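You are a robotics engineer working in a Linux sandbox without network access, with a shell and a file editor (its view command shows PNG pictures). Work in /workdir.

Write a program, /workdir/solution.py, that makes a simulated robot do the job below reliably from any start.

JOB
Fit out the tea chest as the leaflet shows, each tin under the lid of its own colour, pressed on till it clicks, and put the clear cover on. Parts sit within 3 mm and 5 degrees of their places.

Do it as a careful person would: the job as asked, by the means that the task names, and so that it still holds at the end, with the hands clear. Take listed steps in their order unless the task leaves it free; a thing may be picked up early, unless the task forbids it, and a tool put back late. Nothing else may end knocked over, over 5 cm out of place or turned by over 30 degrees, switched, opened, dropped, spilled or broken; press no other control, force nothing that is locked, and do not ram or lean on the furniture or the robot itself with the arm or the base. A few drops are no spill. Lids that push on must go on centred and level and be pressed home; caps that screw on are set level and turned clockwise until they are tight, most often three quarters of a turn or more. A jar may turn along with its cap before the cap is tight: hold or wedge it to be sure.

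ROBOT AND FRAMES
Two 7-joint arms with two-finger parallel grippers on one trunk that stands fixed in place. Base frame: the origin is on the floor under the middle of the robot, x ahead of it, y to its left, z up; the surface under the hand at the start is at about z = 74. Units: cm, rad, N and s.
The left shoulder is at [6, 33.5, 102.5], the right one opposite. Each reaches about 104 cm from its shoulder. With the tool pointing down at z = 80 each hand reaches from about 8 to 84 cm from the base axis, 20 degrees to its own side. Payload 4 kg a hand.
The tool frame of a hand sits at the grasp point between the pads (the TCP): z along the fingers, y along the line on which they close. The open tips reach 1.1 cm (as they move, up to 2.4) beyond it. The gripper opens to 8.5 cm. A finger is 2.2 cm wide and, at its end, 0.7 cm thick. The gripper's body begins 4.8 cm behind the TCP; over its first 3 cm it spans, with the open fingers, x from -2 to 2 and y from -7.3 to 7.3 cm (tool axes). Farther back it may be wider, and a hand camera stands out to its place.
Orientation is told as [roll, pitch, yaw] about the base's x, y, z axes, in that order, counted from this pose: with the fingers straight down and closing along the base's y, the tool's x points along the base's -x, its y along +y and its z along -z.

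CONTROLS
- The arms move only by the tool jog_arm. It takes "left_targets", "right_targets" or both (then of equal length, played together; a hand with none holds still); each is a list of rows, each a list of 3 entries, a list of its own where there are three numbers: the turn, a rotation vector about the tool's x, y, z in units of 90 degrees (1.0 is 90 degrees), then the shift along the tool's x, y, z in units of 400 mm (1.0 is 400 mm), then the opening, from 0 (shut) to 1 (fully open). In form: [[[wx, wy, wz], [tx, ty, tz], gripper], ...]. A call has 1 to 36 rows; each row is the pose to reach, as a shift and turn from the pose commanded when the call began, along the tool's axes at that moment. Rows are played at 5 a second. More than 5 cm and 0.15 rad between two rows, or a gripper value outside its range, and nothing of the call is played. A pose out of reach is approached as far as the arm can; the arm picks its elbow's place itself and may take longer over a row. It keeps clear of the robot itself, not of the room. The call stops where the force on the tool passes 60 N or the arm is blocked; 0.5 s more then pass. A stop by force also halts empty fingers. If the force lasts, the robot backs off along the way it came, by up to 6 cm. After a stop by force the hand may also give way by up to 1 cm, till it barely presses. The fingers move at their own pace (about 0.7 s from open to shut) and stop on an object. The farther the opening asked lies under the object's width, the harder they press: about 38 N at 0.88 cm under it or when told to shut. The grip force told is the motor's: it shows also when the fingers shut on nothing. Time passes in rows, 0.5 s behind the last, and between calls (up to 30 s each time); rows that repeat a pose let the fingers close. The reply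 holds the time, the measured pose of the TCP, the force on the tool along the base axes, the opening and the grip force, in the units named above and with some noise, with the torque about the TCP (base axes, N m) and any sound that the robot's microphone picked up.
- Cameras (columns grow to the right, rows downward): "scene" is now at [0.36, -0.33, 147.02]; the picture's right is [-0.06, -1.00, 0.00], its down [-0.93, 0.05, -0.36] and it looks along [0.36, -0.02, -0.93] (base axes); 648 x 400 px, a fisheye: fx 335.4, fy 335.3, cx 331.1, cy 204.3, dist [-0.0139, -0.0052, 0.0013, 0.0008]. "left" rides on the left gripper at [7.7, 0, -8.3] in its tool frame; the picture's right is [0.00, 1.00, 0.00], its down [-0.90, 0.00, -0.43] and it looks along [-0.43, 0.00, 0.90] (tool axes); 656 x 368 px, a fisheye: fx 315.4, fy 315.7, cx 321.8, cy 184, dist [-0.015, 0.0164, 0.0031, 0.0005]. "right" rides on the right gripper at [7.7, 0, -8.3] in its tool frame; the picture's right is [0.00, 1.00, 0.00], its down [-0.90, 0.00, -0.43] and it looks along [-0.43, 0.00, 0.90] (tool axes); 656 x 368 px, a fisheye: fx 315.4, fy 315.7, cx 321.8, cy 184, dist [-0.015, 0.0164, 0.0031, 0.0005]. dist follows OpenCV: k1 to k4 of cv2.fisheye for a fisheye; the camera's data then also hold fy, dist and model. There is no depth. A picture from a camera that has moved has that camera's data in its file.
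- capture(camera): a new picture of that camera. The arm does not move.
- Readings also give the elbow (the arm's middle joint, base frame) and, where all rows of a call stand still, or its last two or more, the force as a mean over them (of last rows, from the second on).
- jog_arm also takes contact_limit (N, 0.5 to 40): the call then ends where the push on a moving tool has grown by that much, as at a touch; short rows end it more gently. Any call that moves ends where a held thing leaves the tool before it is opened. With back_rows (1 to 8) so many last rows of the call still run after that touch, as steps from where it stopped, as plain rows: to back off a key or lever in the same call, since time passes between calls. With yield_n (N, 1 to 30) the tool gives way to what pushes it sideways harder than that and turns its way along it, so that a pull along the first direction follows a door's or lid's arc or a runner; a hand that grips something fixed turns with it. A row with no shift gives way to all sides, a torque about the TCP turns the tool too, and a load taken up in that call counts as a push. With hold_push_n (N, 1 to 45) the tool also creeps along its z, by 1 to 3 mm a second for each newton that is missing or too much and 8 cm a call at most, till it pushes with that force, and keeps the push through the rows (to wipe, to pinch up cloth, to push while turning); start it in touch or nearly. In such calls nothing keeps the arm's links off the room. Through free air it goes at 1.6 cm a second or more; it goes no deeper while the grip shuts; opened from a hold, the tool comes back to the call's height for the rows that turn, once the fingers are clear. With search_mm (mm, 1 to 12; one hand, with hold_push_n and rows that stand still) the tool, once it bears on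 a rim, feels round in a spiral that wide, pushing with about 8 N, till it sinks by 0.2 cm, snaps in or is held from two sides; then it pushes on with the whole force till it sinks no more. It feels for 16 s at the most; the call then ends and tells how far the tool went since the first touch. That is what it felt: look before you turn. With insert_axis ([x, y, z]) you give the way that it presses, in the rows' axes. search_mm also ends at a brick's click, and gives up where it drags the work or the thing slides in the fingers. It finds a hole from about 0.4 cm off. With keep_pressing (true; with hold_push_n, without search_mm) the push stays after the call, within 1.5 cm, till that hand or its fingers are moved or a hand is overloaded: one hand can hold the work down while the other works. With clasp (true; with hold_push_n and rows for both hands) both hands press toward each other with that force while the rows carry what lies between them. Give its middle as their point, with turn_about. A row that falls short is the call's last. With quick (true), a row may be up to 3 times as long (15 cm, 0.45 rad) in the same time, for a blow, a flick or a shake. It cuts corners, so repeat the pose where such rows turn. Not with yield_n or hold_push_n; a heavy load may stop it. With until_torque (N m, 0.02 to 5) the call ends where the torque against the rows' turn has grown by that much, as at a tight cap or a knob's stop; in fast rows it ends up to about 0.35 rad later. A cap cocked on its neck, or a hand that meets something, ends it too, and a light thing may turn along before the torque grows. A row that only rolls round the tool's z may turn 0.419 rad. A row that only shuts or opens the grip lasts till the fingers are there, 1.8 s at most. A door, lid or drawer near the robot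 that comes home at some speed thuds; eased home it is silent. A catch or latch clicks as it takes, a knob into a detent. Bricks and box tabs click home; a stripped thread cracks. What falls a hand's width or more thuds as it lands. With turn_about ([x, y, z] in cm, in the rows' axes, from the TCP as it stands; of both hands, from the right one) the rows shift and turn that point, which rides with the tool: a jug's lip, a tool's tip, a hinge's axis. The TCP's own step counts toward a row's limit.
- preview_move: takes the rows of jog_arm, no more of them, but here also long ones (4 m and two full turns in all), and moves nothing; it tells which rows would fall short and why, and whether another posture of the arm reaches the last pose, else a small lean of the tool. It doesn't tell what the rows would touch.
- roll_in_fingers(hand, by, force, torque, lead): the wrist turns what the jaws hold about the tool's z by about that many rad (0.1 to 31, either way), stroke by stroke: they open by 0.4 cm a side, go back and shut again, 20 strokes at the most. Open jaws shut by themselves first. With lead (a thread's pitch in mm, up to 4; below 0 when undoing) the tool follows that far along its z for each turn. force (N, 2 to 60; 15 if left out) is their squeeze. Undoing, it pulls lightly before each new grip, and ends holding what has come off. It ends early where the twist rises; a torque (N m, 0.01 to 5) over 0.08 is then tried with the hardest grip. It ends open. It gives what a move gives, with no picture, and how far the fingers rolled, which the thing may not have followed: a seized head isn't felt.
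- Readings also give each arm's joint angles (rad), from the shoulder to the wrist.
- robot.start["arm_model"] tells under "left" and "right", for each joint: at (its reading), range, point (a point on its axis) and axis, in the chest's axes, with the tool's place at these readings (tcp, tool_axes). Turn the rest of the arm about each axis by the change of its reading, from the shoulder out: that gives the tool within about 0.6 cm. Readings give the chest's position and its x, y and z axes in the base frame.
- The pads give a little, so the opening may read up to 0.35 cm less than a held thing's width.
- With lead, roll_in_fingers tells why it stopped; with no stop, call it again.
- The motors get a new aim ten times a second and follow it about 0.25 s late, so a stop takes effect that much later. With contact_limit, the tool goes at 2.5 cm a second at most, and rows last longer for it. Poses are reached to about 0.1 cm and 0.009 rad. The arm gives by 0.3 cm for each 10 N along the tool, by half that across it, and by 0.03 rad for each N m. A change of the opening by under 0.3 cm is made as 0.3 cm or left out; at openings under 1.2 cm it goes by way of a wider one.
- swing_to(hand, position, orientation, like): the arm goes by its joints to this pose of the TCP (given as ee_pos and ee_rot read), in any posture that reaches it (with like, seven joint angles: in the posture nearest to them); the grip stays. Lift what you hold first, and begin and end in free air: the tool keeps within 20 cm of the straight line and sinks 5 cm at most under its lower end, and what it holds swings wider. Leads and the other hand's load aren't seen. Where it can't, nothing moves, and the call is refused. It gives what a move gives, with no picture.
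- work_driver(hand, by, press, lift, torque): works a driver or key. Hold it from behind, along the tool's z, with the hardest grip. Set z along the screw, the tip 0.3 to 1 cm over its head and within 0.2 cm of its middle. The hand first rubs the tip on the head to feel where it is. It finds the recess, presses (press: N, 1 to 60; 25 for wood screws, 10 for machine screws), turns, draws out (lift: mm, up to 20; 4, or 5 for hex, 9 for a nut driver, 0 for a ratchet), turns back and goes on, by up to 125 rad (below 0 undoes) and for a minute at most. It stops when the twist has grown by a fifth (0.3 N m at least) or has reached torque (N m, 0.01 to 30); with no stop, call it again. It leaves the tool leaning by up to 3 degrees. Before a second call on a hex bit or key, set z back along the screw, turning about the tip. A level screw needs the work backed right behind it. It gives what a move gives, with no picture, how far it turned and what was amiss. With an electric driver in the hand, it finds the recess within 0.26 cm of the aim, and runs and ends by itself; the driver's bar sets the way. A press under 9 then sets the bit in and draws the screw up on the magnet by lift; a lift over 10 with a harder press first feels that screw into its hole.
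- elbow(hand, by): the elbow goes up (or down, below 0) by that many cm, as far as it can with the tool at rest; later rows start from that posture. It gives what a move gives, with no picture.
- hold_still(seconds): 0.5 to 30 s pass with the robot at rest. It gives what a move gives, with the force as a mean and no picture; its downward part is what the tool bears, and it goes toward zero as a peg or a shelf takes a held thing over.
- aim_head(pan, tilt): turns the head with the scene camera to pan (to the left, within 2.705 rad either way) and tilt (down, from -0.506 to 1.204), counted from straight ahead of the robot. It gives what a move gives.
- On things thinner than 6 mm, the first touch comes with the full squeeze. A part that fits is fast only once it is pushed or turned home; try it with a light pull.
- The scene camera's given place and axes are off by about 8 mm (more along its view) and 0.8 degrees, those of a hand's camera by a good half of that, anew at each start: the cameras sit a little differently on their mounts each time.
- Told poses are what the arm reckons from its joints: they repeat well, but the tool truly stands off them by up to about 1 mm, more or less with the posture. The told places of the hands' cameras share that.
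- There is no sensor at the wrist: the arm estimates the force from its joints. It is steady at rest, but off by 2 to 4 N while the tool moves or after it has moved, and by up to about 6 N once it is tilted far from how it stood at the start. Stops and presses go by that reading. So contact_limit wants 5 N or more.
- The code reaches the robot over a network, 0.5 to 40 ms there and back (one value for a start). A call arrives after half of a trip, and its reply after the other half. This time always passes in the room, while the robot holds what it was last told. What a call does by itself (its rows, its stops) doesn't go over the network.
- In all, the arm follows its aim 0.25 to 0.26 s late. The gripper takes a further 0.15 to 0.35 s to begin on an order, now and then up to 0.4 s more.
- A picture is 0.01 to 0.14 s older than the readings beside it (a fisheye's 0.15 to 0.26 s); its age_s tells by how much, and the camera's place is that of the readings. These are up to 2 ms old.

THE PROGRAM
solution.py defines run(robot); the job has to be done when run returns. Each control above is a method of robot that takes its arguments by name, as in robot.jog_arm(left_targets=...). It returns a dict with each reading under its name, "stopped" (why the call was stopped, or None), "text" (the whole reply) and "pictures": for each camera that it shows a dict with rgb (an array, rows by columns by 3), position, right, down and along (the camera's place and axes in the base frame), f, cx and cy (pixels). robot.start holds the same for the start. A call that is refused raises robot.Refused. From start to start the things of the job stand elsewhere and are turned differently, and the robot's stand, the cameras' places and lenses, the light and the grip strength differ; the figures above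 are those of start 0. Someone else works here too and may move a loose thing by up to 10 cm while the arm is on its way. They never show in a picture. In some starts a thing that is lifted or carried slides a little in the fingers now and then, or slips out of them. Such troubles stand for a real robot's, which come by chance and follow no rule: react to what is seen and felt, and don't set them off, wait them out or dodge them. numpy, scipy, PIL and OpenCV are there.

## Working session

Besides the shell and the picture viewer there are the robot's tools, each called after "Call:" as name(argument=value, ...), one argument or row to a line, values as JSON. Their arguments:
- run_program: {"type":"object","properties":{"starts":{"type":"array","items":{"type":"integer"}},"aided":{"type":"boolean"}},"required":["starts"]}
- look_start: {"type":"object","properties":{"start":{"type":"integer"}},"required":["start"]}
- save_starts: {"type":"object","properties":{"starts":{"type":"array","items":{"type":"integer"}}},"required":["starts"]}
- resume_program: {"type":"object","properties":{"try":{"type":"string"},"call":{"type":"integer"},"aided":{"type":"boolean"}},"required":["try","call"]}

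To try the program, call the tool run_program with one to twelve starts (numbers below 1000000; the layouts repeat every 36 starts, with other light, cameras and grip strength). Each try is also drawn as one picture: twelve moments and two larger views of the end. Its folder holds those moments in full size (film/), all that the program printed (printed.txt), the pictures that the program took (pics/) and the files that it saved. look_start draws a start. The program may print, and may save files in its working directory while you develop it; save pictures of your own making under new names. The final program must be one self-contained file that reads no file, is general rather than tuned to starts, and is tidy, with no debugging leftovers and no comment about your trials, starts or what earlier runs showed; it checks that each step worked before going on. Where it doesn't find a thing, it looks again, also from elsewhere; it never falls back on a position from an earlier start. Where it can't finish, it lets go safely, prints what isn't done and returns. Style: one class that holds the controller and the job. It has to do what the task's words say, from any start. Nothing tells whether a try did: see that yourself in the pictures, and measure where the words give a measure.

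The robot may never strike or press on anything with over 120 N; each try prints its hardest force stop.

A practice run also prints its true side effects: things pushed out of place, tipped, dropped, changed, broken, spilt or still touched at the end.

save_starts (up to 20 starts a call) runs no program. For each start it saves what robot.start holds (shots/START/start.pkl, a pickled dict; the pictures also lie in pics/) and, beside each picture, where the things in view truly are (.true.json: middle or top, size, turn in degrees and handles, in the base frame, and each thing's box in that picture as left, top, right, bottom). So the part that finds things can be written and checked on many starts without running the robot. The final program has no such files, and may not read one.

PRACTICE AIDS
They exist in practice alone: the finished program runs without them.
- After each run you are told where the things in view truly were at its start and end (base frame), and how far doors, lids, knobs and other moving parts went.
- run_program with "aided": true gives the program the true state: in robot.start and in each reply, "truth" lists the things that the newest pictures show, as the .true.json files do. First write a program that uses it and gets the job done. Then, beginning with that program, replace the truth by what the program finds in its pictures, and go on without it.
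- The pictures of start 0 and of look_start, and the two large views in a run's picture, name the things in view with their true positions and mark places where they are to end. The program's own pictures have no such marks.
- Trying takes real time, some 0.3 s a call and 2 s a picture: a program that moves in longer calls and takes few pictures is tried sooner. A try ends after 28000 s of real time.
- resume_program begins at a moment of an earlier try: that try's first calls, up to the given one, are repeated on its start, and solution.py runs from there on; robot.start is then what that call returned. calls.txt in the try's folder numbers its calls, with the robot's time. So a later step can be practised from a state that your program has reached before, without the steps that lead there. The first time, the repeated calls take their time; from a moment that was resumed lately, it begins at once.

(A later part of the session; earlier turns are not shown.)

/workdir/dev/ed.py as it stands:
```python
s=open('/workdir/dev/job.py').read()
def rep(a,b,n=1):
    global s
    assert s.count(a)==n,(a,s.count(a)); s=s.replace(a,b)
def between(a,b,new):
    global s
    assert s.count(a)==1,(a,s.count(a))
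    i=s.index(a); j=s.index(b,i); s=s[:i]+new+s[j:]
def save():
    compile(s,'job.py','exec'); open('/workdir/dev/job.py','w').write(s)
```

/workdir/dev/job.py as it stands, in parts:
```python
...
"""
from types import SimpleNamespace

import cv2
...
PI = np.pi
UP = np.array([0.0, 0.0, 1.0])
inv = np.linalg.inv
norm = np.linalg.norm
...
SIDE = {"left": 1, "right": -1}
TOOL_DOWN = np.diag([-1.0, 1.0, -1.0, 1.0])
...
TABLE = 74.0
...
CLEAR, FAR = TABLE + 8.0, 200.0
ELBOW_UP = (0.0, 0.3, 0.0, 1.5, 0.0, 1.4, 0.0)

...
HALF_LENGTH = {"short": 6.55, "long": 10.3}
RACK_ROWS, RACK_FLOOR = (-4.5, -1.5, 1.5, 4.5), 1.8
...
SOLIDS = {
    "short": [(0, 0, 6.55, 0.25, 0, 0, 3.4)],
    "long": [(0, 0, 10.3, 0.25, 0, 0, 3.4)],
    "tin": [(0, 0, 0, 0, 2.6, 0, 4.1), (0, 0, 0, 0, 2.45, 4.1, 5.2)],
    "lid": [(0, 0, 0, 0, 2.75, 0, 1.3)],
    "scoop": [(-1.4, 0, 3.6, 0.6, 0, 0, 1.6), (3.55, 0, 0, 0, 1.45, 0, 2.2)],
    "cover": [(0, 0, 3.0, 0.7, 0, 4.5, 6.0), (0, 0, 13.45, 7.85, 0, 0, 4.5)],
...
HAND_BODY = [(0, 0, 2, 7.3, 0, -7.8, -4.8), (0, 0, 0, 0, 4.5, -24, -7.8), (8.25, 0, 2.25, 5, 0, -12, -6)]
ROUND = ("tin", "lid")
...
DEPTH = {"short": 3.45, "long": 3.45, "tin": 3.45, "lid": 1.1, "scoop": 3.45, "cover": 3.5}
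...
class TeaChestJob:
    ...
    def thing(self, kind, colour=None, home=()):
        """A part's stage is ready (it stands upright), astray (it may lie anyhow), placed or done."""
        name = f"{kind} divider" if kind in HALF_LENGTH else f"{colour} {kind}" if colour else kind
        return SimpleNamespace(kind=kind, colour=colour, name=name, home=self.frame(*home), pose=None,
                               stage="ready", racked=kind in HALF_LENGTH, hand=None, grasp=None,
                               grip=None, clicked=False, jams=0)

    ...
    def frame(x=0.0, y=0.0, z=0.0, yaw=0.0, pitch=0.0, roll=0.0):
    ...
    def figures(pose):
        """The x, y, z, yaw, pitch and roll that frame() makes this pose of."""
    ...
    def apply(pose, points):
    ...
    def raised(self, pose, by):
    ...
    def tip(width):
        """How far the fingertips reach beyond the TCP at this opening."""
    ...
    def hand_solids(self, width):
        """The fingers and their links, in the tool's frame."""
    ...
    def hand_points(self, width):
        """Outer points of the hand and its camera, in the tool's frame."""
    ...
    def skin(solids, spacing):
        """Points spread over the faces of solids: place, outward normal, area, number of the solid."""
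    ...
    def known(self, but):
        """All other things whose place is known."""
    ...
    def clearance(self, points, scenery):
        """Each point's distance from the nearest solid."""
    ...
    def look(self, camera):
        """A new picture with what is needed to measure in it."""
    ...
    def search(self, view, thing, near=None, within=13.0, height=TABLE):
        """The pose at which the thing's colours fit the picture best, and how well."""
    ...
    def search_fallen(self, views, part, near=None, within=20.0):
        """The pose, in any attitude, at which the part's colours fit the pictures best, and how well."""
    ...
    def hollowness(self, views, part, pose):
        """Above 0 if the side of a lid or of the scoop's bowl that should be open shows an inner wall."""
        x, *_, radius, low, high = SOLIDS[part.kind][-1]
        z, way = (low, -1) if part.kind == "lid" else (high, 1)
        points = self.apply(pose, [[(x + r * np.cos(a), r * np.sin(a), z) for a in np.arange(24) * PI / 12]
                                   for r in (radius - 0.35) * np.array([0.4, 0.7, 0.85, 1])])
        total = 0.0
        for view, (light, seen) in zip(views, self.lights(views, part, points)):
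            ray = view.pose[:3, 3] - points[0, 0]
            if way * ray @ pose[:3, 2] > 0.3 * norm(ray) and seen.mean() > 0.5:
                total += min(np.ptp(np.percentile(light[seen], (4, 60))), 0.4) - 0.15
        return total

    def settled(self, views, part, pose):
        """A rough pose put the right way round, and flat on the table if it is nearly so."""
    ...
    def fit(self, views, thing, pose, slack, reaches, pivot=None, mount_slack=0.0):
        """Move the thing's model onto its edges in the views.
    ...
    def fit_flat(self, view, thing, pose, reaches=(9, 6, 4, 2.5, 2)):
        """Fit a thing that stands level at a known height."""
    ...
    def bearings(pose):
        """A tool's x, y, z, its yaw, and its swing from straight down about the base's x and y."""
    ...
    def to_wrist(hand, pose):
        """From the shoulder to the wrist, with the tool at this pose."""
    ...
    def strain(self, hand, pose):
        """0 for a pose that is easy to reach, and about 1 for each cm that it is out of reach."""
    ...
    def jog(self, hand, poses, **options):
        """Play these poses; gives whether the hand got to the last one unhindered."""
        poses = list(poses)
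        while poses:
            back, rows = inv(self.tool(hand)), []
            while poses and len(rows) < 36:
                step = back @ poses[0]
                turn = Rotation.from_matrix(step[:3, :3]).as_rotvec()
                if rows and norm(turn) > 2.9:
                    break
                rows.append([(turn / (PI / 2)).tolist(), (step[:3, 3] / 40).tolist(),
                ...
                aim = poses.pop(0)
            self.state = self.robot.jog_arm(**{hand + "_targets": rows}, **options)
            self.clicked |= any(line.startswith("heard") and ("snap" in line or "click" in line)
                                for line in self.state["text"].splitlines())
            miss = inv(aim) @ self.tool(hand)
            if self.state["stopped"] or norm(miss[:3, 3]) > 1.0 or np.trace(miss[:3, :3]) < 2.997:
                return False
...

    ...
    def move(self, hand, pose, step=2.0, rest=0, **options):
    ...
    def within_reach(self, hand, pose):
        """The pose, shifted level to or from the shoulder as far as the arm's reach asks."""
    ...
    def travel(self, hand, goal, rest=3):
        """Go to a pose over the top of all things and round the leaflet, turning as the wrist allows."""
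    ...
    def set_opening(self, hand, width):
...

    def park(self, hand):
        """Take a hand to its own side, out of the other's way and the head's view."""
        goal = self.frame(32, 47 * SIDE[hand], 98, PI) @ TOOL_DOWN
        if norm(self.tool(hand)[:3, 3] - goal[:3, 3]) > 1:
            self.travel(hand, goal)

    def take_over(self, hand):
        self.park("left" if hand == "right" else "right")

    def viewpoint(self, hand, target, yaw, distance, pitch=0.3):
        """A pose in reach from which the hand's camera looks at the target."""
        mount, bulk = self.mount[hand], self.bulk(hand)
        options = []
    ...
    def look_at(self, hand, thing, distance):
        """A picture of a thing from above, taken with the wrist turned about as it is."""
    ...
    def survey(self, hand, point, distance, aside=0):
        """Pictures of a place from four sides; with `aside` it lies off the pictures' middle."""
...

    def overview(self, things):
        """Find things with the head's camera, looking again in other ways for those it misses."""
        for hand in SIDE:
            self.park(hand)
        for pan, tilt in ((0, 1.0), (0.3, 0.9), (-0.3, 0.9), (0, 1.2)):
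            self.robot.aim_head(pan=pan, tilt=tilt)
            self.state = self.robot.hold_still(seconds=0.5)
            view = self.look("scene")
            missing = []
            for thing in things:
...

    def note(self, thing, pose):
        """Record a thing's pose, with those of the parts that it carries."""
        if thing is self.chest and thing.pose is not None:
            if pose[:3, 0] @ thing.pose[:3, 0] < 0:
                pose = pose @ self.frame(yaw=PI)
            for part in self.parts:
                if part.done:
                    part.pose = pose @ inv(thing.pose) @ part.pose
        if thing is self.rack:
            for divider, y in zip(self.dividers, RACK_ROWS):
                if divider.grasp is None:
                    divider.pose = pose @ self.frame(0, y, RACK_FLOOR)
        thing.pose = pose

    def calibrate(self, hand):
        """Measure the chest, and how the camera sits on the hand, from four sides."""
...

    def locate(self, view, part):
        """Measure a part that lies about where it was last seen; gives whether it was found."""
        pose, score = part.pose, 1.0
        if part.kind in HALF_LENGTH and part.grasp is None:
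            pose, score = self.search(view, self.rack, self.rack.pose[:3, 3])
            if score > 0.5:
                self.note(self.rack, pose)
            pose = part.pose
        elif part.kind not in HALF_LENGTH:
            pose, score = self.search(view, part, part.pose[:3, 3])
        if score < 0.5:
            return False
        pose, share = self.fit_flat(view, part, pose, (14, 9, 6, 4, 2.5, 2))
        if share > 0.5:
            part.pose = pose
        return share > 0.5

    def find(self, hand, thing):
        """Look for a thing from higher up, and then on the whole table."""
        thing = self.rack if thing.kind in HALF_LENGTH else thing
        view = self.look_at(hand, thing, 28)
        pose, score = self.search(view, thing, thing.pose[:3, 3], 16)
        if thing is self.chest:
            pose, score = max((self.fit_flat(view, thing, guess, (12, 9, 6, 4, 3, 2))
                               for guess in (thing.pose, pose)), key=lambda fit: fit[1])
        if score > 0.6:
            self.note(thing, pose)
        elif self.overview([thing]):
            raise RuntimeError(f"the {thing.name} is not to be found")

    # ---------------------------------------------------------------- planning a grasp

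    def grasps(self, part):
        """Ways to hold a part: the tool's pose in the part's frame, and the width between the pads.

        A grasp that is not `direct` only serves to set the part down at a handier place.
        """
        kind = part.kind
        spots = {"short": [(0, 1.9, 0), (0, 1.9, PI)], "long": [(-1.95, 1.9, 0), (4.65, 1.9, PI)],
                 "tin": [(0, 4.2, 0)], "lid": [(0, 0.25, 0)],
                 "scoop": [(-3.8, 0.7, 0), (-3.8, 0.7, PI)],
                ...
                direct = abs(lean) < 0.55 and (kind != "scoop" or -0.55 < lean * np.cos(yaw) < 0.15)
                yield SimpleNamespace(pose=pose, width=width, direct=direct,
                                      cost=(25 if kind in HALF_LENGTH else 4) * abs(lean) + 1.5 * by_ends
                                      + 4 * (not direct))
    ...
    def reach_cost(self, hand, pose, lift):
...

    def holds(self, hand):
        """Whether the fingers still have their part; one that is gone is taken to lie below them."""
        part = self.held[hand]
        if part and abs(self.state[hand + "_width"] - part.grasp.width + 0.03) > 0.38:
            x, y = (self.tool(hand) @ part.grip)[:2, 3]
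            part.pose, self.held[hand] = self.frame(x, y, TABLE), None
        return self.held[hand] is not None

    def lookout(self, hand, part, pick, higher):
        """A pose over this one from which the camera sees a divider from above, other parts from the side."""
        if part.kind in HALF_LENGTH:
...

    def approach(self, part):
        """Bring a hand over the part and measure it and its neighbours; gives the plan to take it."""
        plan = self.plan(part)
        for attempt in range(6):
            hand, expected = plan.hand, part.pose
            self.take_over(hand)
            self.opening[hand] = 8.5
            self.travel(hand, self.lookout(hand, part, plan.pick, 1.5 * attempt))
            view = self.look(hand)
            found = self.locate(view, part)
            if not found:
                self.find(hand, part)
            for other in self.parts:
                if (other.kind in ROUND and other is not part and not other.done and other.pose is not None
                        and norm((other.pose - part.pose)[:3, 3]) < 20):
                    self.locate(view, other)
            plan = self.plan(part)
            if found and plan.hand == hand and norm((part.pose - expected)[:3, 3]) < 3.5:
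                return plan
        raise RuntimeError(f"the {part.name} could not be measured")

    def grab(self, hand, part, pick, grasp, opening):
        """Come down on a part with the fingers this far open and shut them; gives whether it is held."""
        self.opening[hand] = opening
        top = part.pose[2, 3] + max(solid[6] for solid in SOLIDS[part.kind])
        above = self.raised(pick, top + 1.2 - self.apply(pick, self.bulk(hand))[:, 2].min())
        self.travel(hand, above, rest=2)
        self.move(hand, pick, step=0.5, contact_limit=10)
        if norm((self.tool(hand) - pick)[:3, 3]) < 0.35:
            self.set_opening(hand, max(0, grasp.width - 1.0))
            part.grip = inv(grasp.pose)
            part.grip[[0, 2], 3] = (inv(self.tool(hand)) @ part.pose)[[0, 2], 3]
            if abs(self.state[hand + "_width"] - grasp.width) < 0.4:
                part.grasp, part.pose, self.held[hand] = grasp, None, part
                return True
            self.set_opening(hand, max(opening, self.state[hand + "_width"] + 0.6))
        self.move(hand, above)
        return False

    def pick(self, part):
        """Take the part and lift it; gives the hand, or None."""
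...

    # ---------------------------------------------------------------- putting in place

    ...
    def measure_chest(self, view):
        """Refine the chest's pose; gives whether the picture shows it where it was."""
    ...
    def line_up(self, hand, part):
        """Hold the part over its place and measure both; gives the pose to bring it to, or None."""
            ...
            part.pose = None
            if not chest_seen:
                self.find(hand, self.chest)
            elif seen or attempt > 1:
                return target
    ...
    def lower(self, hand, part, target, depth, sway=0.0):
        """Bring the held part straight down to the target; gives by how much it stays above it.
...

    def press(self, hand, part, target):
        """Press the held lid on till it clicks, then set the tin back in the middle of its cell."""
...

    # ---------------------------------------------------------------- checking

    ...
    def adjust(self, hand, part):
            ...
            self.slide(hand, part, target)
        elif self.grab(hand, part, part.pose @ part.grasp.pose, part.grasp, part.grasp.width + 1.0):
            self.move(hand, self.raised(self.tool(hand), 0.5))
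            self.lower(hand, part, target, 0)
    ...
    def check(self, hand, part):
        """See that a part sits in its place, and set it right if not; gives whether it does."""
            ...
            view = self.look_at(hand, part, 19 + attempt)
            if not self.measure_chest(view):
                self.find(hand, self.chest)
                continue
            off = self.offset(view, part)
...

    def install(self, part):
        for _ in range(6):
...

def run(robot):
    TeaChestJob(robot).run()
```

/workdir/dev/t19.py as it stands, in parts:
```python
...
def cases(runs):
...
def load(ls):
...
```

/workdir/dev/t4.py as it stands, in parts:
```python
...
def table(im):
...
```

View /tmp/a.png

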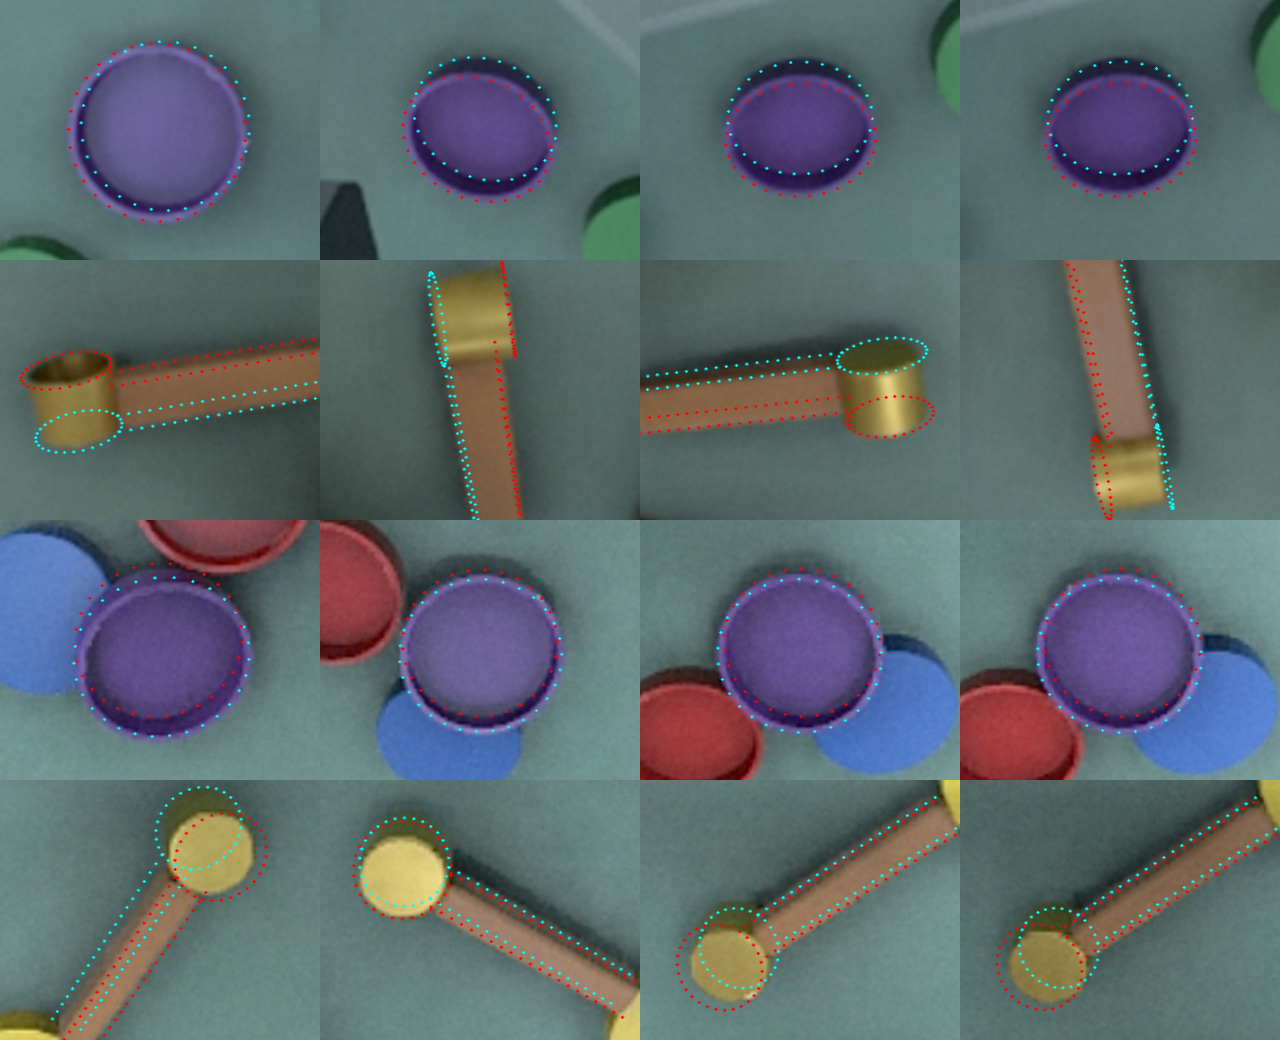

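```bash
cd /workdir/dev && python3 - <<'P'
from ed import *
rep("(3.55, 0, 0, 0, 1.45, 0, 2.2)]","(3.55, 0, 0, 0, 1.35, 0, 2.2)]")
rep('''        x, *_, radius, low, high = SOLIDS[part.kind][-1]
        z, way = (low, -1) if part.kind == "lid" else (high, 1)
''','''        x, z, radius, way = (0, 0, 2.4, -1) if part.kind == "lid" else (3.55, 2.2, 0.7, 1)
''')
rep("for r in (radius - 0.35) * np.array([0.4, 0.7, 0.85, 1])])","for r in radius * np.array([0.4, 0.7, 0.85, 1])])")

# ---- moving
rep('''            self.clicked |= any(line.startswith("heard") and ("snap" in line or "click" in line)
                                for line in self.state["text"].splitlines())
''','''            if self.held[hand] and re.search("^heard.*(snap|click)", self.state["text"], re.MULTILINE):
                self.held[hand].clicked = True
''')
rep("from types import SimpleNamespace\n","import re\nfrom types import SimpleNamespace\n")
between('    def park(self, hand):','    def take_over(','''    def park(self, hand):
        """Take a hand to its own side, out of the other's way and the head's view, with the elbow up."""
        goal = self.frame(32, 47 * SIDE[hand], 98, PI) @ TOOL_DOWN
        if norm(self.tool(hand)[:3, 3] - goal[:3, 3]) < 1:
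            return
        arrived = self.travel(hand, goal)
        if not arrived or abs(self.state[hand + "_joint angles"][4]) > 1.5:
            self.move(hand, self.within_reach(hand, self.raised(self.tool(hand), 6)))
            self.state = self.robot.swing_to(hand=hand, position=goal[:3, 3].tolist(),
                                             orientation=[0, 0, PI], like=ELBOW_UP)

''')
rep("ELBOW_UP = (0.0, 0.3, 0.0, 1.5, 0.0, 1.4, 0.0)","ELBOW_UP = [0.0, 0.3, 0.0, 1.5, 0.0, 1.4, 0.0]")

# ---- stock
between('    def note(self, thing, pose):','    def calibrate(','''    def note(self, thing, pose):
        """Record a thing's pose, with those of the parts that it carries."""
        if thing is self.chest and thing.pose is not None:
            if pose[:3, 0] @ thing.pose[:3, 0] < 0:
                pose = pose @ self.frame(yaw=PI)
            for part in self.parts:
                if part.stage in ("placed", "done"):
                    part.pose = pose @ inv(thing.pose) @ part.pose
        if thing is self.rack:
            for divider, y in zip(self.dividers, RACK_ROWS):
                if divider.racked:
                    divider.pose = pose @ self.frame(0, y, RACK_FLOOR)
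        thing.pose = pose

''')
rep('''        for hand in SIDE:
            self.park(hand)
        for pan, tilt in ((0, 1.0), (0.3, 0.9), (-0.3, 0.9), (0, 1.2)):
            self.robot.aim_head(pan=pan, tilt=tilt)
            self.state = self.robot.hold_still(seconds=0.5)
            view = self.look("scene")
            missing = []''','''        for view in self.head_views():
            missing = []''')
rep('''    def overview(self, things):''','''    def head_views(self):
        """Pictures of the whole table, with the hands out of the way and the head turned anew for each."""
        for hand in SIDE:
            self.park(hand)
        for pan, tilt in ((0, 1.0), (0.3, 0.9), (-0.3, 0.9), (0, 1.2)):
            self.robot.aim_head(pan=pan, tilt=tilt)
            self.state = self.robot.hold_still(seconds=0.5)
            yield self.look("scene")

    def overview(self, things):''')
between('    def locate(self, view, part):','    # ---------------------------------------------------------------- planning a grasp','''    def locate(self, view, part):
        """Measure a part that stands about where it was last seen; gives whether it was found."""
        pose, score = part.pose, 1.0
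        if part.racked:
            row = self.frame(0, RACK_ROWS[[d is part for d in self.dividers].index(True)], RACK_FLOOR)
            pose, score = self.search(view, self.rack, self.rack.pose[:3, 3])
            pose = pose @ row if score > 0.5 else part.pose
        elif part.kind not in HALF_LENGTH:
            pose, score = self.search(view, part, part.pose[:3, 3])
        if score < 0.5 and not part.racked:
            return False
        pose, share = self.fit_flat(view, part, pose, (14, 9, 6, 4, 2.5, 2))
        if share > 0.5 and part.racked:
            self.note(self.rack, pose @ inv(row))
        elif share > 0.5:
            part.pose = pose
        return share > 0.5

    def locate_neighbours(self, view, part):
        for other in self.known(part):
            if other.kind in ROUND and other.stage == "ready" and norm((other.pose - part.pose)[:3, 3]) < 20:
                self.locate(view, other)

    def find(self, hand, thing):
        """Look for an upright thing from higher up; gives whether it was found."""
        view = self.look_at(hand, thing, 28)
        pose, score = self.search(view, thing, thing.pose[:3, 3], 16)
        if thing is self.chest:
            pose, score = max((self.fit_flat(view, thing, guess, (12, 9, 6, 4, 3, 2))
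                               for guess in (thing.pose, pose)), key=lambda fit: fit[1])
        if score > 0.6:
            self.note(thing, pose)
        return score > 0.6

    def find_anywhere(self, hand, thing):
        if not self.find(hand, thing) and self.overview([thing]):
            raise RuntimeError(f"the {thing.name} is not to be found")

    def find_fallen(self, part):
        """Find a part however it lies: round the place where it was lost, or else anywhere on the table."""
        near = self.apply(part.pose, self.middle(part))
        for attempt in range(5):
            views = self.survey("left" if near[1] > 0 else "right", near, 24)
            self.locate_neighbours(views[attempt % 4], part)
            pose, quality = self.search_fallen(views, part, near)
            seen = quality > 0.3
            if not seen:
                pose, quality = self.search_fallen(list(self.head_views()), part)
            last, near = near, self.apply(pose, self.middle(part))
            part.pose = self.settled(views, part, pose) if seen else pose
            if seen and norm(near - last) < 9:
                return
        raise RuntimeError(f"the {part.name} is not to be found")

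''')

# ---- picking
between('    def holds(self, hand):','    def lookout(','''    def holds(self, hand):
        """Whether the fingers still have their part; one that is gone is taken to lie below them."""
        part = self.held[hand]
        if part and abs(self.state[hand + "_width"] - part.grasp.width + 0.03) > 0.38:
            x, y = (self.tool(hand) @ part.grip)[:2, 3]
            part.pose, part.stage, self.held[hand] = self.frame(x, y, TABLE), "astray", None
            self.move(hand, self.within_reach(hand, self.raised(self.tool(hand), 4)))
        return self.held[hand] is not None

''')
between('    def approach(self, part):','    # ---------------------------------------------------------------- putting in place','''    def approach(self, part):
        """Bring a hand over the part and measure it; gives the plan to take it, or None."""
        plan = self.plan(part)
        for attempt in range(5):
            hand, expected = plan.hand, part.pose
            self.take_over(hand)
            self.opening[hand] = 8.5
            self.travel(hand, self.lookout(hand, part, plan.pick, 1.5 * attempt))
            view = self.look(hand)
            found = self.locate(view, part)
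            if found:
                self.locate_neighbours(view, part)
            elif part.racked:
                self.find_anywhere(hand, self.rack)
            elif part.kind in HALF_LENGTH or not self.find(hand, part):
                break
            plan = self.plan(part)
            if found and plan.hand == hand and norm((part.pose - expected)[:3, 3]) < 3.5:
                return plan
        part.stage, part.racked = "astray", False
        return None

    def grab(self, part, plan, start=None):
        """Come to a part from `start`, or from above, and shut the fingers; gives whether it is held."""
        hand, grasp = plan.hand, plan.grasp
        self.opening[hand] = plan.opening
        if start is None:
            top = part.pose[2, 3] + max(solid[6] for solid in SOLIDS[part.kind])
            start = self.raised(plan.pick, top + 1.2 - self.apply(plan.pick, self.bulk(hand))[:, 2].min())
        if not self.travel(hand, start, rest=2):
            return False
        self.move(hand, plan.pick, step=0.5, contact_limit=10)
        if norm((self.tool(hand) - plan.pick)[:3, 3]) < 0.35:
            self.set_opening(hand, max(0, grasp.width - 1.0))
            width = self.state[hand + "_width"]
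            if abs(width - grasp.width) < 0.4:
                part.grip = inv(grasp.pose)
                part.grip[[0, 2], 3] = (inv(self.tool(hand)) @ part.pose)[[0, 2], 3]
                part.grasp, part.hand, part.pose, part.racked = grasp, hand, None, False
                self.held[hand] = part
                return True
            self.set_opening(hand, max(plan.opening, width + 0.6))
        self.move(hand, start)
        return False

    def pick(self, part, plan, start=None):
        """Take the part and lift it; gives whether it came along."""
        if self.grab(part, plan, start):
            self.move(plan.hand, self.within_reach(plan.hand, self.raised(self.tool(plan.hand), 2.0)), step=0.7)
        return self.holds(plan.hand)

    def release(self, hand, pose):
        """Let go of the part at this pose, and draw the fingers up and away."""
        part, self.held[hand] = self.held[hand], None
        part.pose = pose
        self.set_opening(hand, part.grasp.width + (0.4 if part.kind == "scoop" else 1.0))
        self.move(hand, self.within_reach(hand, self.raised(self.tool(hand), 3.5)), step=1.2)

    def free_place(self, hand, part, attitude):
        """A pose on the bare table where the hand can set the part down in this attitude."""
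        spots = np.array([(x, y, TABLE) for x in range(36, 70, 3) for y in range(-45, 46, 3)])
        points = self.apply(attitude, self.skin(SOLIDS[part.kind], 0.7)[:, :3])
        scenery, bulk = self.scenery(part), self.hand_points(part.grasp.width + 1)
        room = self.clearance(spots + 0.3 * UP, scenery) - norm(points[:, :2], axis=1).max()
        costs = np.maximum(0, 8 - room) + 0.05 * norm(spots - (52, 20 * SIDE[hand], TABLE), axis=1)
        now = self.twist(hand, self.tool(hand))
        options = []
        for k in np.argsort(costs)[:6]:
            for yaw in np.arange(24) * PI / 12:
                pose = self.frame(*spots[k] - points[:, 2].min() * UP, yaw) @ attitude
                tool = pose @ inv(part.grip)
                cramped = max(0, 2 - self.clearance(self.apply(tool, bulk), scenery).min())
                twist = self.twist(hand, tool)
                options.append((costs[k] + 5 * cramped + self.reach_cost(hand, tool, 5)
                                + 0.15 * abs(twist - now) + 0.2 * abs(twist - PI), pose))
        return min(options, key=lambda option: option[0])[1]

    def put_down(self, hand):
        """Set the held part down on the table, upright if the grip allows that."""
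        part = self.held[hand]
        attitude = np.eye(4)
        if not part.grasp.upright:
            attitude[:3, :3] = (TOOL_DOWN @ part.grip)[:3, :3]
        pose = self.free_place(hand, part, attitude)
        goal = pose @ inv(part.grip)
        self.travel(hand, self.raised(goal, 4.5))
        if self.holds(hand):
            self.move(hand, self.raised(goal, -1.0), step=0.4, contact_limit=12)
        if self.holds(hand):
            self.release(hand, pose)

    # ---------------------------------------------------------------- setting a fallen part up again

    def pinches(self, part):
        """Ways to hold a part from any side, each with how much it is to be avoided."""
        if part.kind in ROUND:
            heights, width = ((1.3, 2.6, 4.3), 5.05) if part.kind == "tin" else ((0.65,), 5.5)
            lines = [(self.frame(z=z, yaw=yaw), width) for z in heights for yaw in np.arange(24) * PI / 12]
        else:
            x, _, half, thick, _, low, high = SOLIDS[part.kind][0]
            xs, z = x + np.linspace(-1, 1, 7) * (half - 1.2), (low + high) / 2
            heights = (z - 0.8, z + 0.8) if part.kind in HALF_LENGTH else (z,)
            lines = [(self.frame(x, 0, z, yaw), 2 * thick) for x in xs for z in heights for yaw in (0, PI)]
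            if part is not self.cover:
                lines += [(self.frame(x, 0, z, 0, 0, s * PI / 2), high - low) for x in xs for s in (-1, 1)]
        leans = [self.frame(pitch=lean) for lean in np.arange(24) * PI / 12]
        for width in {width for _, width in lines}:
            hand = self.hand_points(width)
            for bite in (0.15, 0.4, 0.8, 1.3):
                reach = self.frame(z=self.tip(width) - bite) @ TOOL_DOWN
                for line, lean in itertools.product([line for line, w in lines if w == width], leans):
                    pose = line @ lean @ reach
                    upright = (abs(pose[2, 1]) < 0.1 and pose[2, 2] < -0.45
                               and self.apply(pose, hand)[:, 2].min() > 0.1)
                    yield SimpleNamespace(pose=pose, width=width, upright=upright, direct=False,
                                          cost=2 * (1.3 - bite) + 0.1 * abs(line[0, 3]))

    def room(self, tools, points, scenery):
        """For each pose of a tool, how free these points of it are, there and on the way in."""
        points = np.vstack([points - back * UP for back in (0, 2.5, 5)])
        world = np.einsum("nij,pj->npi", tools[:, :3, :3], points) + tools[:, None, :3, 3]
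        return self.clearance(world, scenery).min(1), world[..., 2].min(1) - TABLE

    def plan_fetch(self, part):
        """The best hand and pinch for lifting a part as it lies, and the plan to hand it over if need be."""
        scenery = [s for s in self.scenery(part) if self.clearance(part.pose[:3, 3], [s]) < 22]
        options = []
        for width, group in itertools.groupby(self.pinches(part), lambda grasp: grasp.width):
            grasps = [grasp for grasp in group if (part.pose @ grasp.pose)[2, 2] < -0.45]
            picks = np.array([part.pose @ grasp.pose for grasp in grasps]).reshape(-1, 4, 4)
            shut, above = self.room(picks, self.hand_points(width), scenery)
            for gap in (1.2, 2.4):
                points = self.hand_points(width + gap)
                room = np.minimum(shut, self.room(picks, points, scenery)[0])
                own = self.room(picks, points, [(part.pose, SOLIDS[part.kind])])[0]
                costs = (4 * np.maximum(0, 0.8 - room) + 30 * np.maximum(0, 0.1 - np.minimum(room, own))
                         + 60 * np.maximum(0, 0.05 - above) + 3 * (1 + picks[:, 2, 2]) + 1.5 * (gap < 2))
                options += [SimpleNamespace(cost=cost + grasp.cost + 4 * (not grasp.upright), pick=pick,
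                                            grasp=grasp, opening=width + gap)
                            for cost, grasp, pick in zip(costs, grasps, picks)]
        plans = []
        for option in sorted(options, key=lambda option: option.cost)[:400]:
            for hand in SIDE:
                cost = (option.cost + self.reach_cost(hand, option.pick, 5)
                        + 0.01 * norm(self.to_wrist(hand, option.pick))
                        + 3 * sum(np.abs(option.pick - failed).max() < 0.8 for failed in part.failed))
                plans.append(SimpleNamespace(**{**vars(option), "cost": cost, "hand": hand, "passing": None}))
        plans.sort(key=lambda plan: plan.cost)
        tried = []
        for plan in plans:
            if plan.grasp.upright:
                return min([plan, *tried], key=lambda plan: plan.cost)
            if len(tried) < 6 and all(np.abs(plan.pick - other.pick).max() > 0.9 for other in tried):
                plan.passing = self.plan_passing(plan.hand, part, plan.grasp)
                plan.cost += plan.passing.cost
                tried.append(plan)
        return min(tried, key=lambda plan: plan.cost)

    def plan_passing(self, giver, part, given):
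        """How and where the other hand takes over a part that is held by the given grasp, to stand it up."""
        taker = "left" if giver == "right" else "right"
        obstacles = [(given.pose, self.hand_solids(given.width + 1) + HAND_BODY)]
        grasps = [grasp for grasp in self.pinches(part) if grasp.upright]
        width, poses = grasps[0].width, np.array([grasp.pose for grasp in grasps])
        points = np.r_[self.hand_points(width), self.skin(self.hand_solids(width + 2.4) + HAND_BODY, 3)[:, :3]]
        costs = 4 * np.maximum(0, 1.5 - self.room(poses, points, obstacles)[0]) + 3 * (1 + poses[:, 2, 2])
        costs += 10 * np.maximum(0, poses[:, :3, 2] @ given.pose[:3, 2] - 0.1) + [g.cost for g in grasps]
        options = []
        for k in np.argsort(costs)[:16]:
            tools = {giver: given.pose, taker: poses[k]}
            apart = (tools["right"] - tools["left"])[:3, 2]
            facing = np.eye(4)
            facing[:3, :3] = Rotation.align_vectors([(0, 1, 0)], [apart])[0].as_matrix()
            hull = np.vstack([self.apply(tool, points[::4]) for tool in tools.values()])
            for x, pitch in itertools.product((44, 56), np.arange(24) * PI / 12):
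                pose = self.frame(x, 0, 0, 0, pitch) @ facing
                pose = self.raised(pose, CLEAR + 1 - self.apply(pose, hull)[:, 2].min())
                cost = costs[k] + 0.1 * (pose[2, 3] - CLEAR)
                for hand, tool in tools.items():
                    cost += (5 * self.strain(hand, pose @ tool) + 0.3 * abs(self.twist(hand, pose @ tool) - PI)
                             + 3 * max(0, (pose @ tool)[2, 2] + 0.3))
                options.append(SimpleNamespace(cost=cost, hand=taker, pick=pose @ poses[k], grasp=grasps[k],
                                               opening=width + 2.4, pose=pose))
        return min(options, key=lambda option: option.cost)

    def hand_over(self, giver, part, plan):
        """Pass the part to the other hand; gives the hand that has it afterwards."""
        if not self.travel(giver, plan.pose @ inv(part.grip)) or not self.holds(giver):
            return giver
        part.pose, opening = self.tool(giver) @ part.grip, part.grasp.width + 1.6
        if not self.grab(part, plan, plan.pick @ self.frame(z=-9)):
            part.pose = None
            self.park(plan.hand)
            return giver
        self.held[giver] = None
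        self.set_opening(giver, opening)
        self.move(giver, self.tool(giver) @ self.frame(z=-9), step=1.0)
        self.park(giver)
        return plan.hand

    def recover(self, part):
        """Find a part that may lie anyhow; unless it is in its place or stands on the table, stand it there."""
        self.find_fallen(part)
        middle = self.middle(part)
        at_home = inv(self.chest.pose @ part.home) @ part.pose
        lined_up = abs(at_home[0, 0]) if part.kind in ("short", "cover") else at_home[0, 0]
        if (norm(self.apply(at_home, middle) - middle) < 0.6 and at_home[2, 2] > 0.98
                and (part.kind in ROUND or lined_up > 0.98) and (part.clicked or part.kind != "lid")):
            part.pose = self.chest.pose @ part.home @ self.frame(*at_home[:2, 3], 0, self.figures(at_home)[3])
            part.stage = "placed"
        elif part.pose[2, 2] > 0.999 and part.pose[2, 3] < TABLE + 0.1:
            part.pose = self.frame(*part.pose[:2, 3], TABLE, self.figures(part.pose)[3])
            part.stage = "ready"
        else:
            plan = self.plan_fetch(part)
            hand = plan.hand
            self.take_over(hand)
            if not self.pick(part, plan, plan.pick @ self.frame(z=-5)):
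                part.failed.append(plan.pick)
                return
            if plan.passing:
                hand = self.hand_over(hand, part, plan.passing)
            if self.holds(hand):
                self.put_down(hand)
            self.park(hand)

''')
rep("import re\n","import itertools\nimport re\n")
rep("grip=None, clicked=False, jams=0)","grip=None, clicked=False, jams=0, failed=[])")
rep("yield SimpleNamespace(pose=pose, width=width, direct=direct,\n","yield SimpleNamespace(pose=pose, width=width, upright=True, direct=direct,\n")

# ---- placing
rep('''            if not chest_seen:
                self.find(hand, self.chest)
            elif seen or attempt > 1:''','''            if not chest_seen:
                self.find_anywhere(hand, self.chest)
            elif seen or attempt > 1:''')
between('    def press(self, hand, part, target):','    # ---------------------------------------------------------------- checking','''    def press(self, hand, lid, target):
        """Press the held lid on till it clicks, then set the tin back in the middle of its cell."""
        for force in (20, 30, 42):
            if not lid.clicked:
                self.jog(hand, [self.tool(hand)] * 8, hold_push_n=force)
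        lid.clicked |= (self.tool(hand) @ lid.grip)[2, 3] - target[2, 3] < 0.15
        if lid.clicked:
            self.move(hand, self.raised(self.tool(hand), 2.4), step=0.8, rest=1)
            target[:2, 3] = (self.chest.pose @ lid.home)[:2, 3]
            self.lower(hand, lid, target, 0)
        return lid.clicked

    def place(self, hand, part):
        """Carry the part to the chest and put it in; if it jams, take it out again."""
        target = self.line_up(hand, part)
        if target is None:
            return
        part.clicked = False
        sway = min(0.1 + 0.05 * part.jams, 0.2) if part.kind in HALF_LENGTH else 0
        short = self.lower(hand, part, target, DEPTH[part.kind], sway)
        if not self.holds(hand):
            return
        home = short < (0.3 if part.kind in ("scoop", "cover") else 0.7)
        if home and (part.kind != "lid" or self.press(hand, part, target)):
            self.release(hand, self.chest.pose @ part.home if part.kind == "scoop" else target)
            part.stage = "placed"
        else:
            self.move(hand, self.raised(target @ inv(part.grip), DEPTH[part.kind] + 6), step=1.0)
            part.jams += 1
            if part.jams % 2 == 0:
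                part.stage = "astray"

''')
rep('''        elif self.grab(hand, part, part.pose @ part.grasp.pose, part.grasp, part.grasp.width + 1.0):
''','''        elif self.grab(part, SimpleNamespace(hand=hand, pick=part.pose @ part.grasp.pose, grasp=part.grasp,
                                             opening=part.grasp.width + 1.0)):
''')
rep('''            if not self.measure_chest(view):
                self.find(hand, self.chest)
''','''            if not self.measure_chest(view):
                self.find_anywhere(hand, self.chest)
''')
between('    def install(self, part):','def run(robot):\n    Tea','''    def bring(self, part):
        """Take an upright part to its place; if it does not get there, set it down on the table."""
        plan = self.approach(part)
        if plan and self.pick(part, plan):
            if part.grasp.direct:
                self.place(plan.hand, part)
            if self.holds(plan.hand):
                self.put_down(plan.hand)

    def install(self, part):
        """Get a part into its place, going on from wherever it ends up if it slips or jams."""
        for _ in range(16):
            if part.stage == "astray":
                self.recover(part)
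            elif part.stage == "ready":
                self.bring(part)
            if part.stage == "placed":
                part.stage = "done" if self.check(part.hand, part) else "astray"
            if part.stage == "done":
                return
        raise RuntimeError(f"the {part.name} could not be put in its place")

    def take_stock(self):
        missing = self.overview([self.leaflet, self.chest, self.rack, *self.parts[4:]])
        if missing:
            raise RuntimeError("not found: " + ", ".join(t.name for t in missing))
        for hand in ("right", "left"):
            self.calibrate(hand)
        self.find("left", self.leaflet)

    def run(self):
        try:
            self.take_stock()
            for part in self.parts:
                self.install(part)
        except (RuntimeError, self.robot.Refused) as trouble:
            print("Stopped:", trouble)
        for hand in SIDE:
            try:
                if self.holds(hand):
                    self.put_down(hand)
                self.park(hand)
            except self.robot.Refused as trouble:
                print(f"The {hand} arm stays where it is:", trouble)
        left = [part.name for part in self.parts if part.stage != "done"]
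        print("Not done: " + ", ".join(left) if left else "The tea chest is fitted out.")


''')
save()
P
cat > t21.py <<'P'
# offline fetch plans on the drop runs
from t19 import *
from multiprocessing import Pool
def b(J,p): x=J.bearings(p); return f"({x[0]:.0f} {x[1]:.0f} {x[2]:.1f}) z{p[:3,2]} x{p[:3,0]}"
def one(c):
    run,ls=c; J,views,part,spot=load(ls); out=f"{run} {ls[-1]['n']} {part.name}"
    part.failed=[]
    pose,q=J.search_fallen(views,part,spot)
    if q<0.3: return out
    part.pose=J.settled(views,part,pose); t=time.time()
    p=J.plan_fetch(part)
    out+=f" tilt {np.degrees(np.arccos(np.clip(part.pose[2,2],-1,1))):.0f} {time.time()-t:.0f}s\n    {p.hand} cost {p.cost:.1f} w{p.grasp.width} o{p.opening:.1f} up={p.grasp.upright} gcost {p.grasp.cost:.1f} {b(J,p.pick)}"
    if p.passing:
        g=p.passing; out+=f"\n      pass cost {g.cost:.1f} giver {b(J,g.pose@p.grasp.pose)} tw {J.twist(p.hand,g.pose@p.grasp.pose):.1f}; taker {b(J,g.pick)} tw {J.twist(g.hand,g.pick):.1f} gcost {g.grasp.cost:.1f} lean {np.degrees(np.arccos(-g.grasp.pose[2,2])):.0f}"
    return out
if __name__=='__main__':
    cv2.setNumThreads(1)
    with Pool(2) as p:
        for o in p.imap(one,list(cases(sys.argv[1:]))): print(o)
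P
OMP_NUM_THREADS=1 python3 t21.py 015_start3 015_start8 015_start10 016_start0 016_start11
```

```text
015_start3 45 short divider tilt 4 6s
    left cost 4.8 w0.5 o1.7 up=True gcost 1.0 (65 31 81.2) z[-0.08  0.   -1.  ] x[0. 1. 0.]
015_start3 68 long divider tilt 92 8s
    left cost 8.1 w3.4 o5.8 up=False gcost 2.7 (55 19 80.4) z[ 0.04 -0.55 -0.83] x[ 0.   -0.83  0.55]
      pass cost 0.4 giver (49 5 90.2) z[ 0.06 -0.71 -0.7 ] x[1.   0.   0.08] tw 2.3; taker (56 -3 86.2) z[ 0.06  0.71 -0.7 ] x[ 0.74 -0.5  -0.44] tw 3.1 gcost 0.0 lean 0
015_start3 86 blue tin
015_start8 44 short divider tilt 90 6s
    left cost 7.7 w3.4 o5.8 up=False gcost 2.3 (55 39 76.4) z[-0.  0. -1.] x[0.42 0.91 0.  ]
      pass cost 0.9 giver (57 0 85.8) z[-0.18 -0.71 -0.68] x[ 0.89  0.18 -0.43] tw 3.2; taker (53 -3 87.8) z[-0.18  0.71 -0.68] x[ 0.97 -0.   -0.26] tw 3.5 gcost 0.5 lean 15
015_start8 62 short divider tilt 90 6s
    right cost 7.9 w3.4 o5.8 up=False gcost 2.3 (24 33 76.4) z[-0.  0. -1.] x[-0.66 -0.75  0.  ]
      pass cost 0.9 giver (57 -0 86.3) z[-0.18  0.71 -0.68] x[ 0.89 -0.18 -0.43] tw 3.1; taker (53 3 88.4) z[-0.18 -0.71 -0.68] x[ 0.97 -0.   -0.26] tw 2.8 gcost 0.5 lean 15
015_start8 88 long divider tilt 73 7s
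    left cost 10.5 w3.4 o5.8 up=False gcost 2.9 (56 6 78.0) z[-0.32 -0.04 -0.95] x[-0.2  -0.97  0.11]
      pass cost 0.3 giver (51 0 87.7) z[-0.18 -0.71 -0.68] x[ 0.97 -0.   -0.26] tw 2.8; taker (57 -3 85.9) z[-0.18  0.71 -0.68] x[ 0.97 -0.   -0.26] tw 3.4 gcost 0.0 lean 0
015_start8 106 blue tin tilt 90 5s
    left cost 1.1 w5.05 o7.4 up=True gcost 0.0 (50 25 77.2) z[-0.42  0.35 -0.84] x[ 0.87 -0.1  -0.48]
015_start10 46 short divider tilt 28 4s
    left cost 56.8 w0.5 o2.9 up=True gcost 0.5 (70 32 77.0) z[-0.25  0.74 -0.63] x[0.4  0.67 0.62]
015_start10 64 short divider tilt 90 7s
    right cost 7.8 w3.4 o5.8 up=False gcost 2.3 (31 22 76.4) z[-0. -0. -1.] x[-0.19  0.98 -0.  ]
      pass cost 0.9 giver (57 -0 86.3) z[-0.18  0.71 -0.68] x[ 0.89 -0.18 -0.43] tw 3.1; taker (53 3 88.4) z[-0.18 -0.71 -0.68] x[ 0.97 -0.   -0.26] tw 2.8 gcost 0.5 lean 15
015_start10 82 long divider tilt 97 8s
    right cost 6.1 w3.4 o5.8 up=False gcost 0.9 (51 -16 81.0) z[-0.11 -0.06 -0.99] x[ 0.44 -0.9  -0.  ]
      pass cost 0.6 giver (65 -3 85.9) z[-0.08  0.73 -0.68] x[ 0.94 -0.17 -0.29] tw 3.2; taker (57 2 87.4) z[-0.08 -0.73 -0.68] x[ 0.98 -0.17  0.08] tw 2.4 gcost 0.0 lean 15
015_start10 100 red tin tilt 180 30s
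    left cost 7.1 w5.05 o7.4 up=False gcost 0.0 (51 18 77.4) z[-0. -0. -1.] x[-0.49 -0.87  0.  ]
      pass cost 2.7 giver (44 -2 92.5) z[-0.   -0.99 -0.13] x[ 1.   -0.   -0.03] tw 1.8; taker (44 -3 92.5) z[-0.    0.99 -0.13] x[-0.03 -0.13 -0.99] tw 3.0 gcost 0.0 lean 15
016_start0 46 white tin tilt 0 8s
    left cost 0.3 w5.05 o7.4 up=True gcost 0.0 (33 26 79.1) z[-0. -0. -1.] x[-0.37 -0.93  0.  ]
016_start0 64 purple tin tilt 90 6s
    left cost 6.1 w5.05 o6.2 up=True gcost 1.8 (51 8 78.7) z[ 0.14 -0.53 -0.83] x[ 0.26  0.83 -0.49]
016_start0 84 yellow lid
016_start0 144 purple lid tilt 180 4s
    right cost 11.2 w5.5 o7.9 up=False gcost 2.3 (63 -42 76.4) z[ 0.21  0.15 -0.97] x[0.79 0.56 0.26]
      pass cost 4.3 giver (44 -1 92.8) z[ 0.    0.99 -0.13] x[ 0.03 -0.13 -0.99] tw 3.0; taker (44 2 92.7) z[ 0.   -0.99 -0.13] x[ 0.97  0.03 -0.23] tw 1.9 gcost 1.8 lean 0
016_start0 163 scoop tilt 89 5s
    left cost 8.5 w1.6 o4.0 up=False gcost 1.1 (65 12 76.8) z[-0.11  0.14 -0.98] x[ 0.56 -0.81 -0.18]
      pass cost 2.6 giver (58 1 85.8) z[-0.25 -0.73 -0.64] x[ 0.84  0.17 -0.52] tw 3.3; taker (54 -3 87.5) z[-0.25  0.73 -0.64] x[ 0.97  0.17 -0.18] tw 3.6 gcost 2.1 lean 15
016_start11 49 white tin tilt 0 11s
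    left cost 0.5 w5.05 o7.4 up=True gcost 0.0 (48 11 77.4) z[-0. -0. -1.] x[-0.52  0.85  0.  ]
016_start11 67 purple tin tilt 88 16s
    left cost 8.5 w5.05 o7.4 up=True gcost 2.3 (36 -10 78.7) z[ 0.39  0.51 -0.77] x[-0.91  0.09 -0.41]
016_start11 92 red lid tilt 90 5s
    right cost 11.1 w5.5 o7.9 up=False gcost 1.8 (65 -31 78.4) z[ 0. -0. -1.] x[ 0.7  -0.72  0.  ]
      pass cost 4.7 giver (44 -1 87.0) z[-0.    0.71 -0.71] x[ 0.   -0.71 -0.71] tw 2.4; taker (44 2 87.0) z[ 0.   -0.71 -0.71] x[1. 0. 0.] tw 2.3 gcost 1.8 lean 0
016_start11 110 white lid
016_start11 128 purple lid tilt 167 6s
    right cost 9.9 w5.5 o7.9 up=False gcost 1.0 (66 -35 76.5) z[ 0.04  0.01 -1.  ] x[0.95 0.3  0.04]
      pass cost 4.3 giver (44 -1 92.8) z[-0.02  0.99 -0.13] x[-0.13 -0.13 -0.98] tw 2.8; taker (44 2 92.9) z[-0.02 -0.99 -0.13] x[ 0.92  0.03 -0.38] tw 2.1 gcost 1.8 lean 0
016_start11 146 scoop tilt 167 5s
    left cost 9.8 w1.2 o3.6 up=False gcost 1.1 (66 -8 77.0) z[ 0.09 -0.52 -0.85] x[ 0.54 -0.69  0.48]
      pass cost 3.6 giver (44 1 95.6) z[ 0.05 -0.92 -0.38] x[ 0.12  0.38 -0.92] tw 3.4; taker (44 -3 91.0) z[ 0.05  0.92 -0.38] x[ 0.12 -0.38 -0.92] tw 3.0 gcost 2.2 lean 15
```

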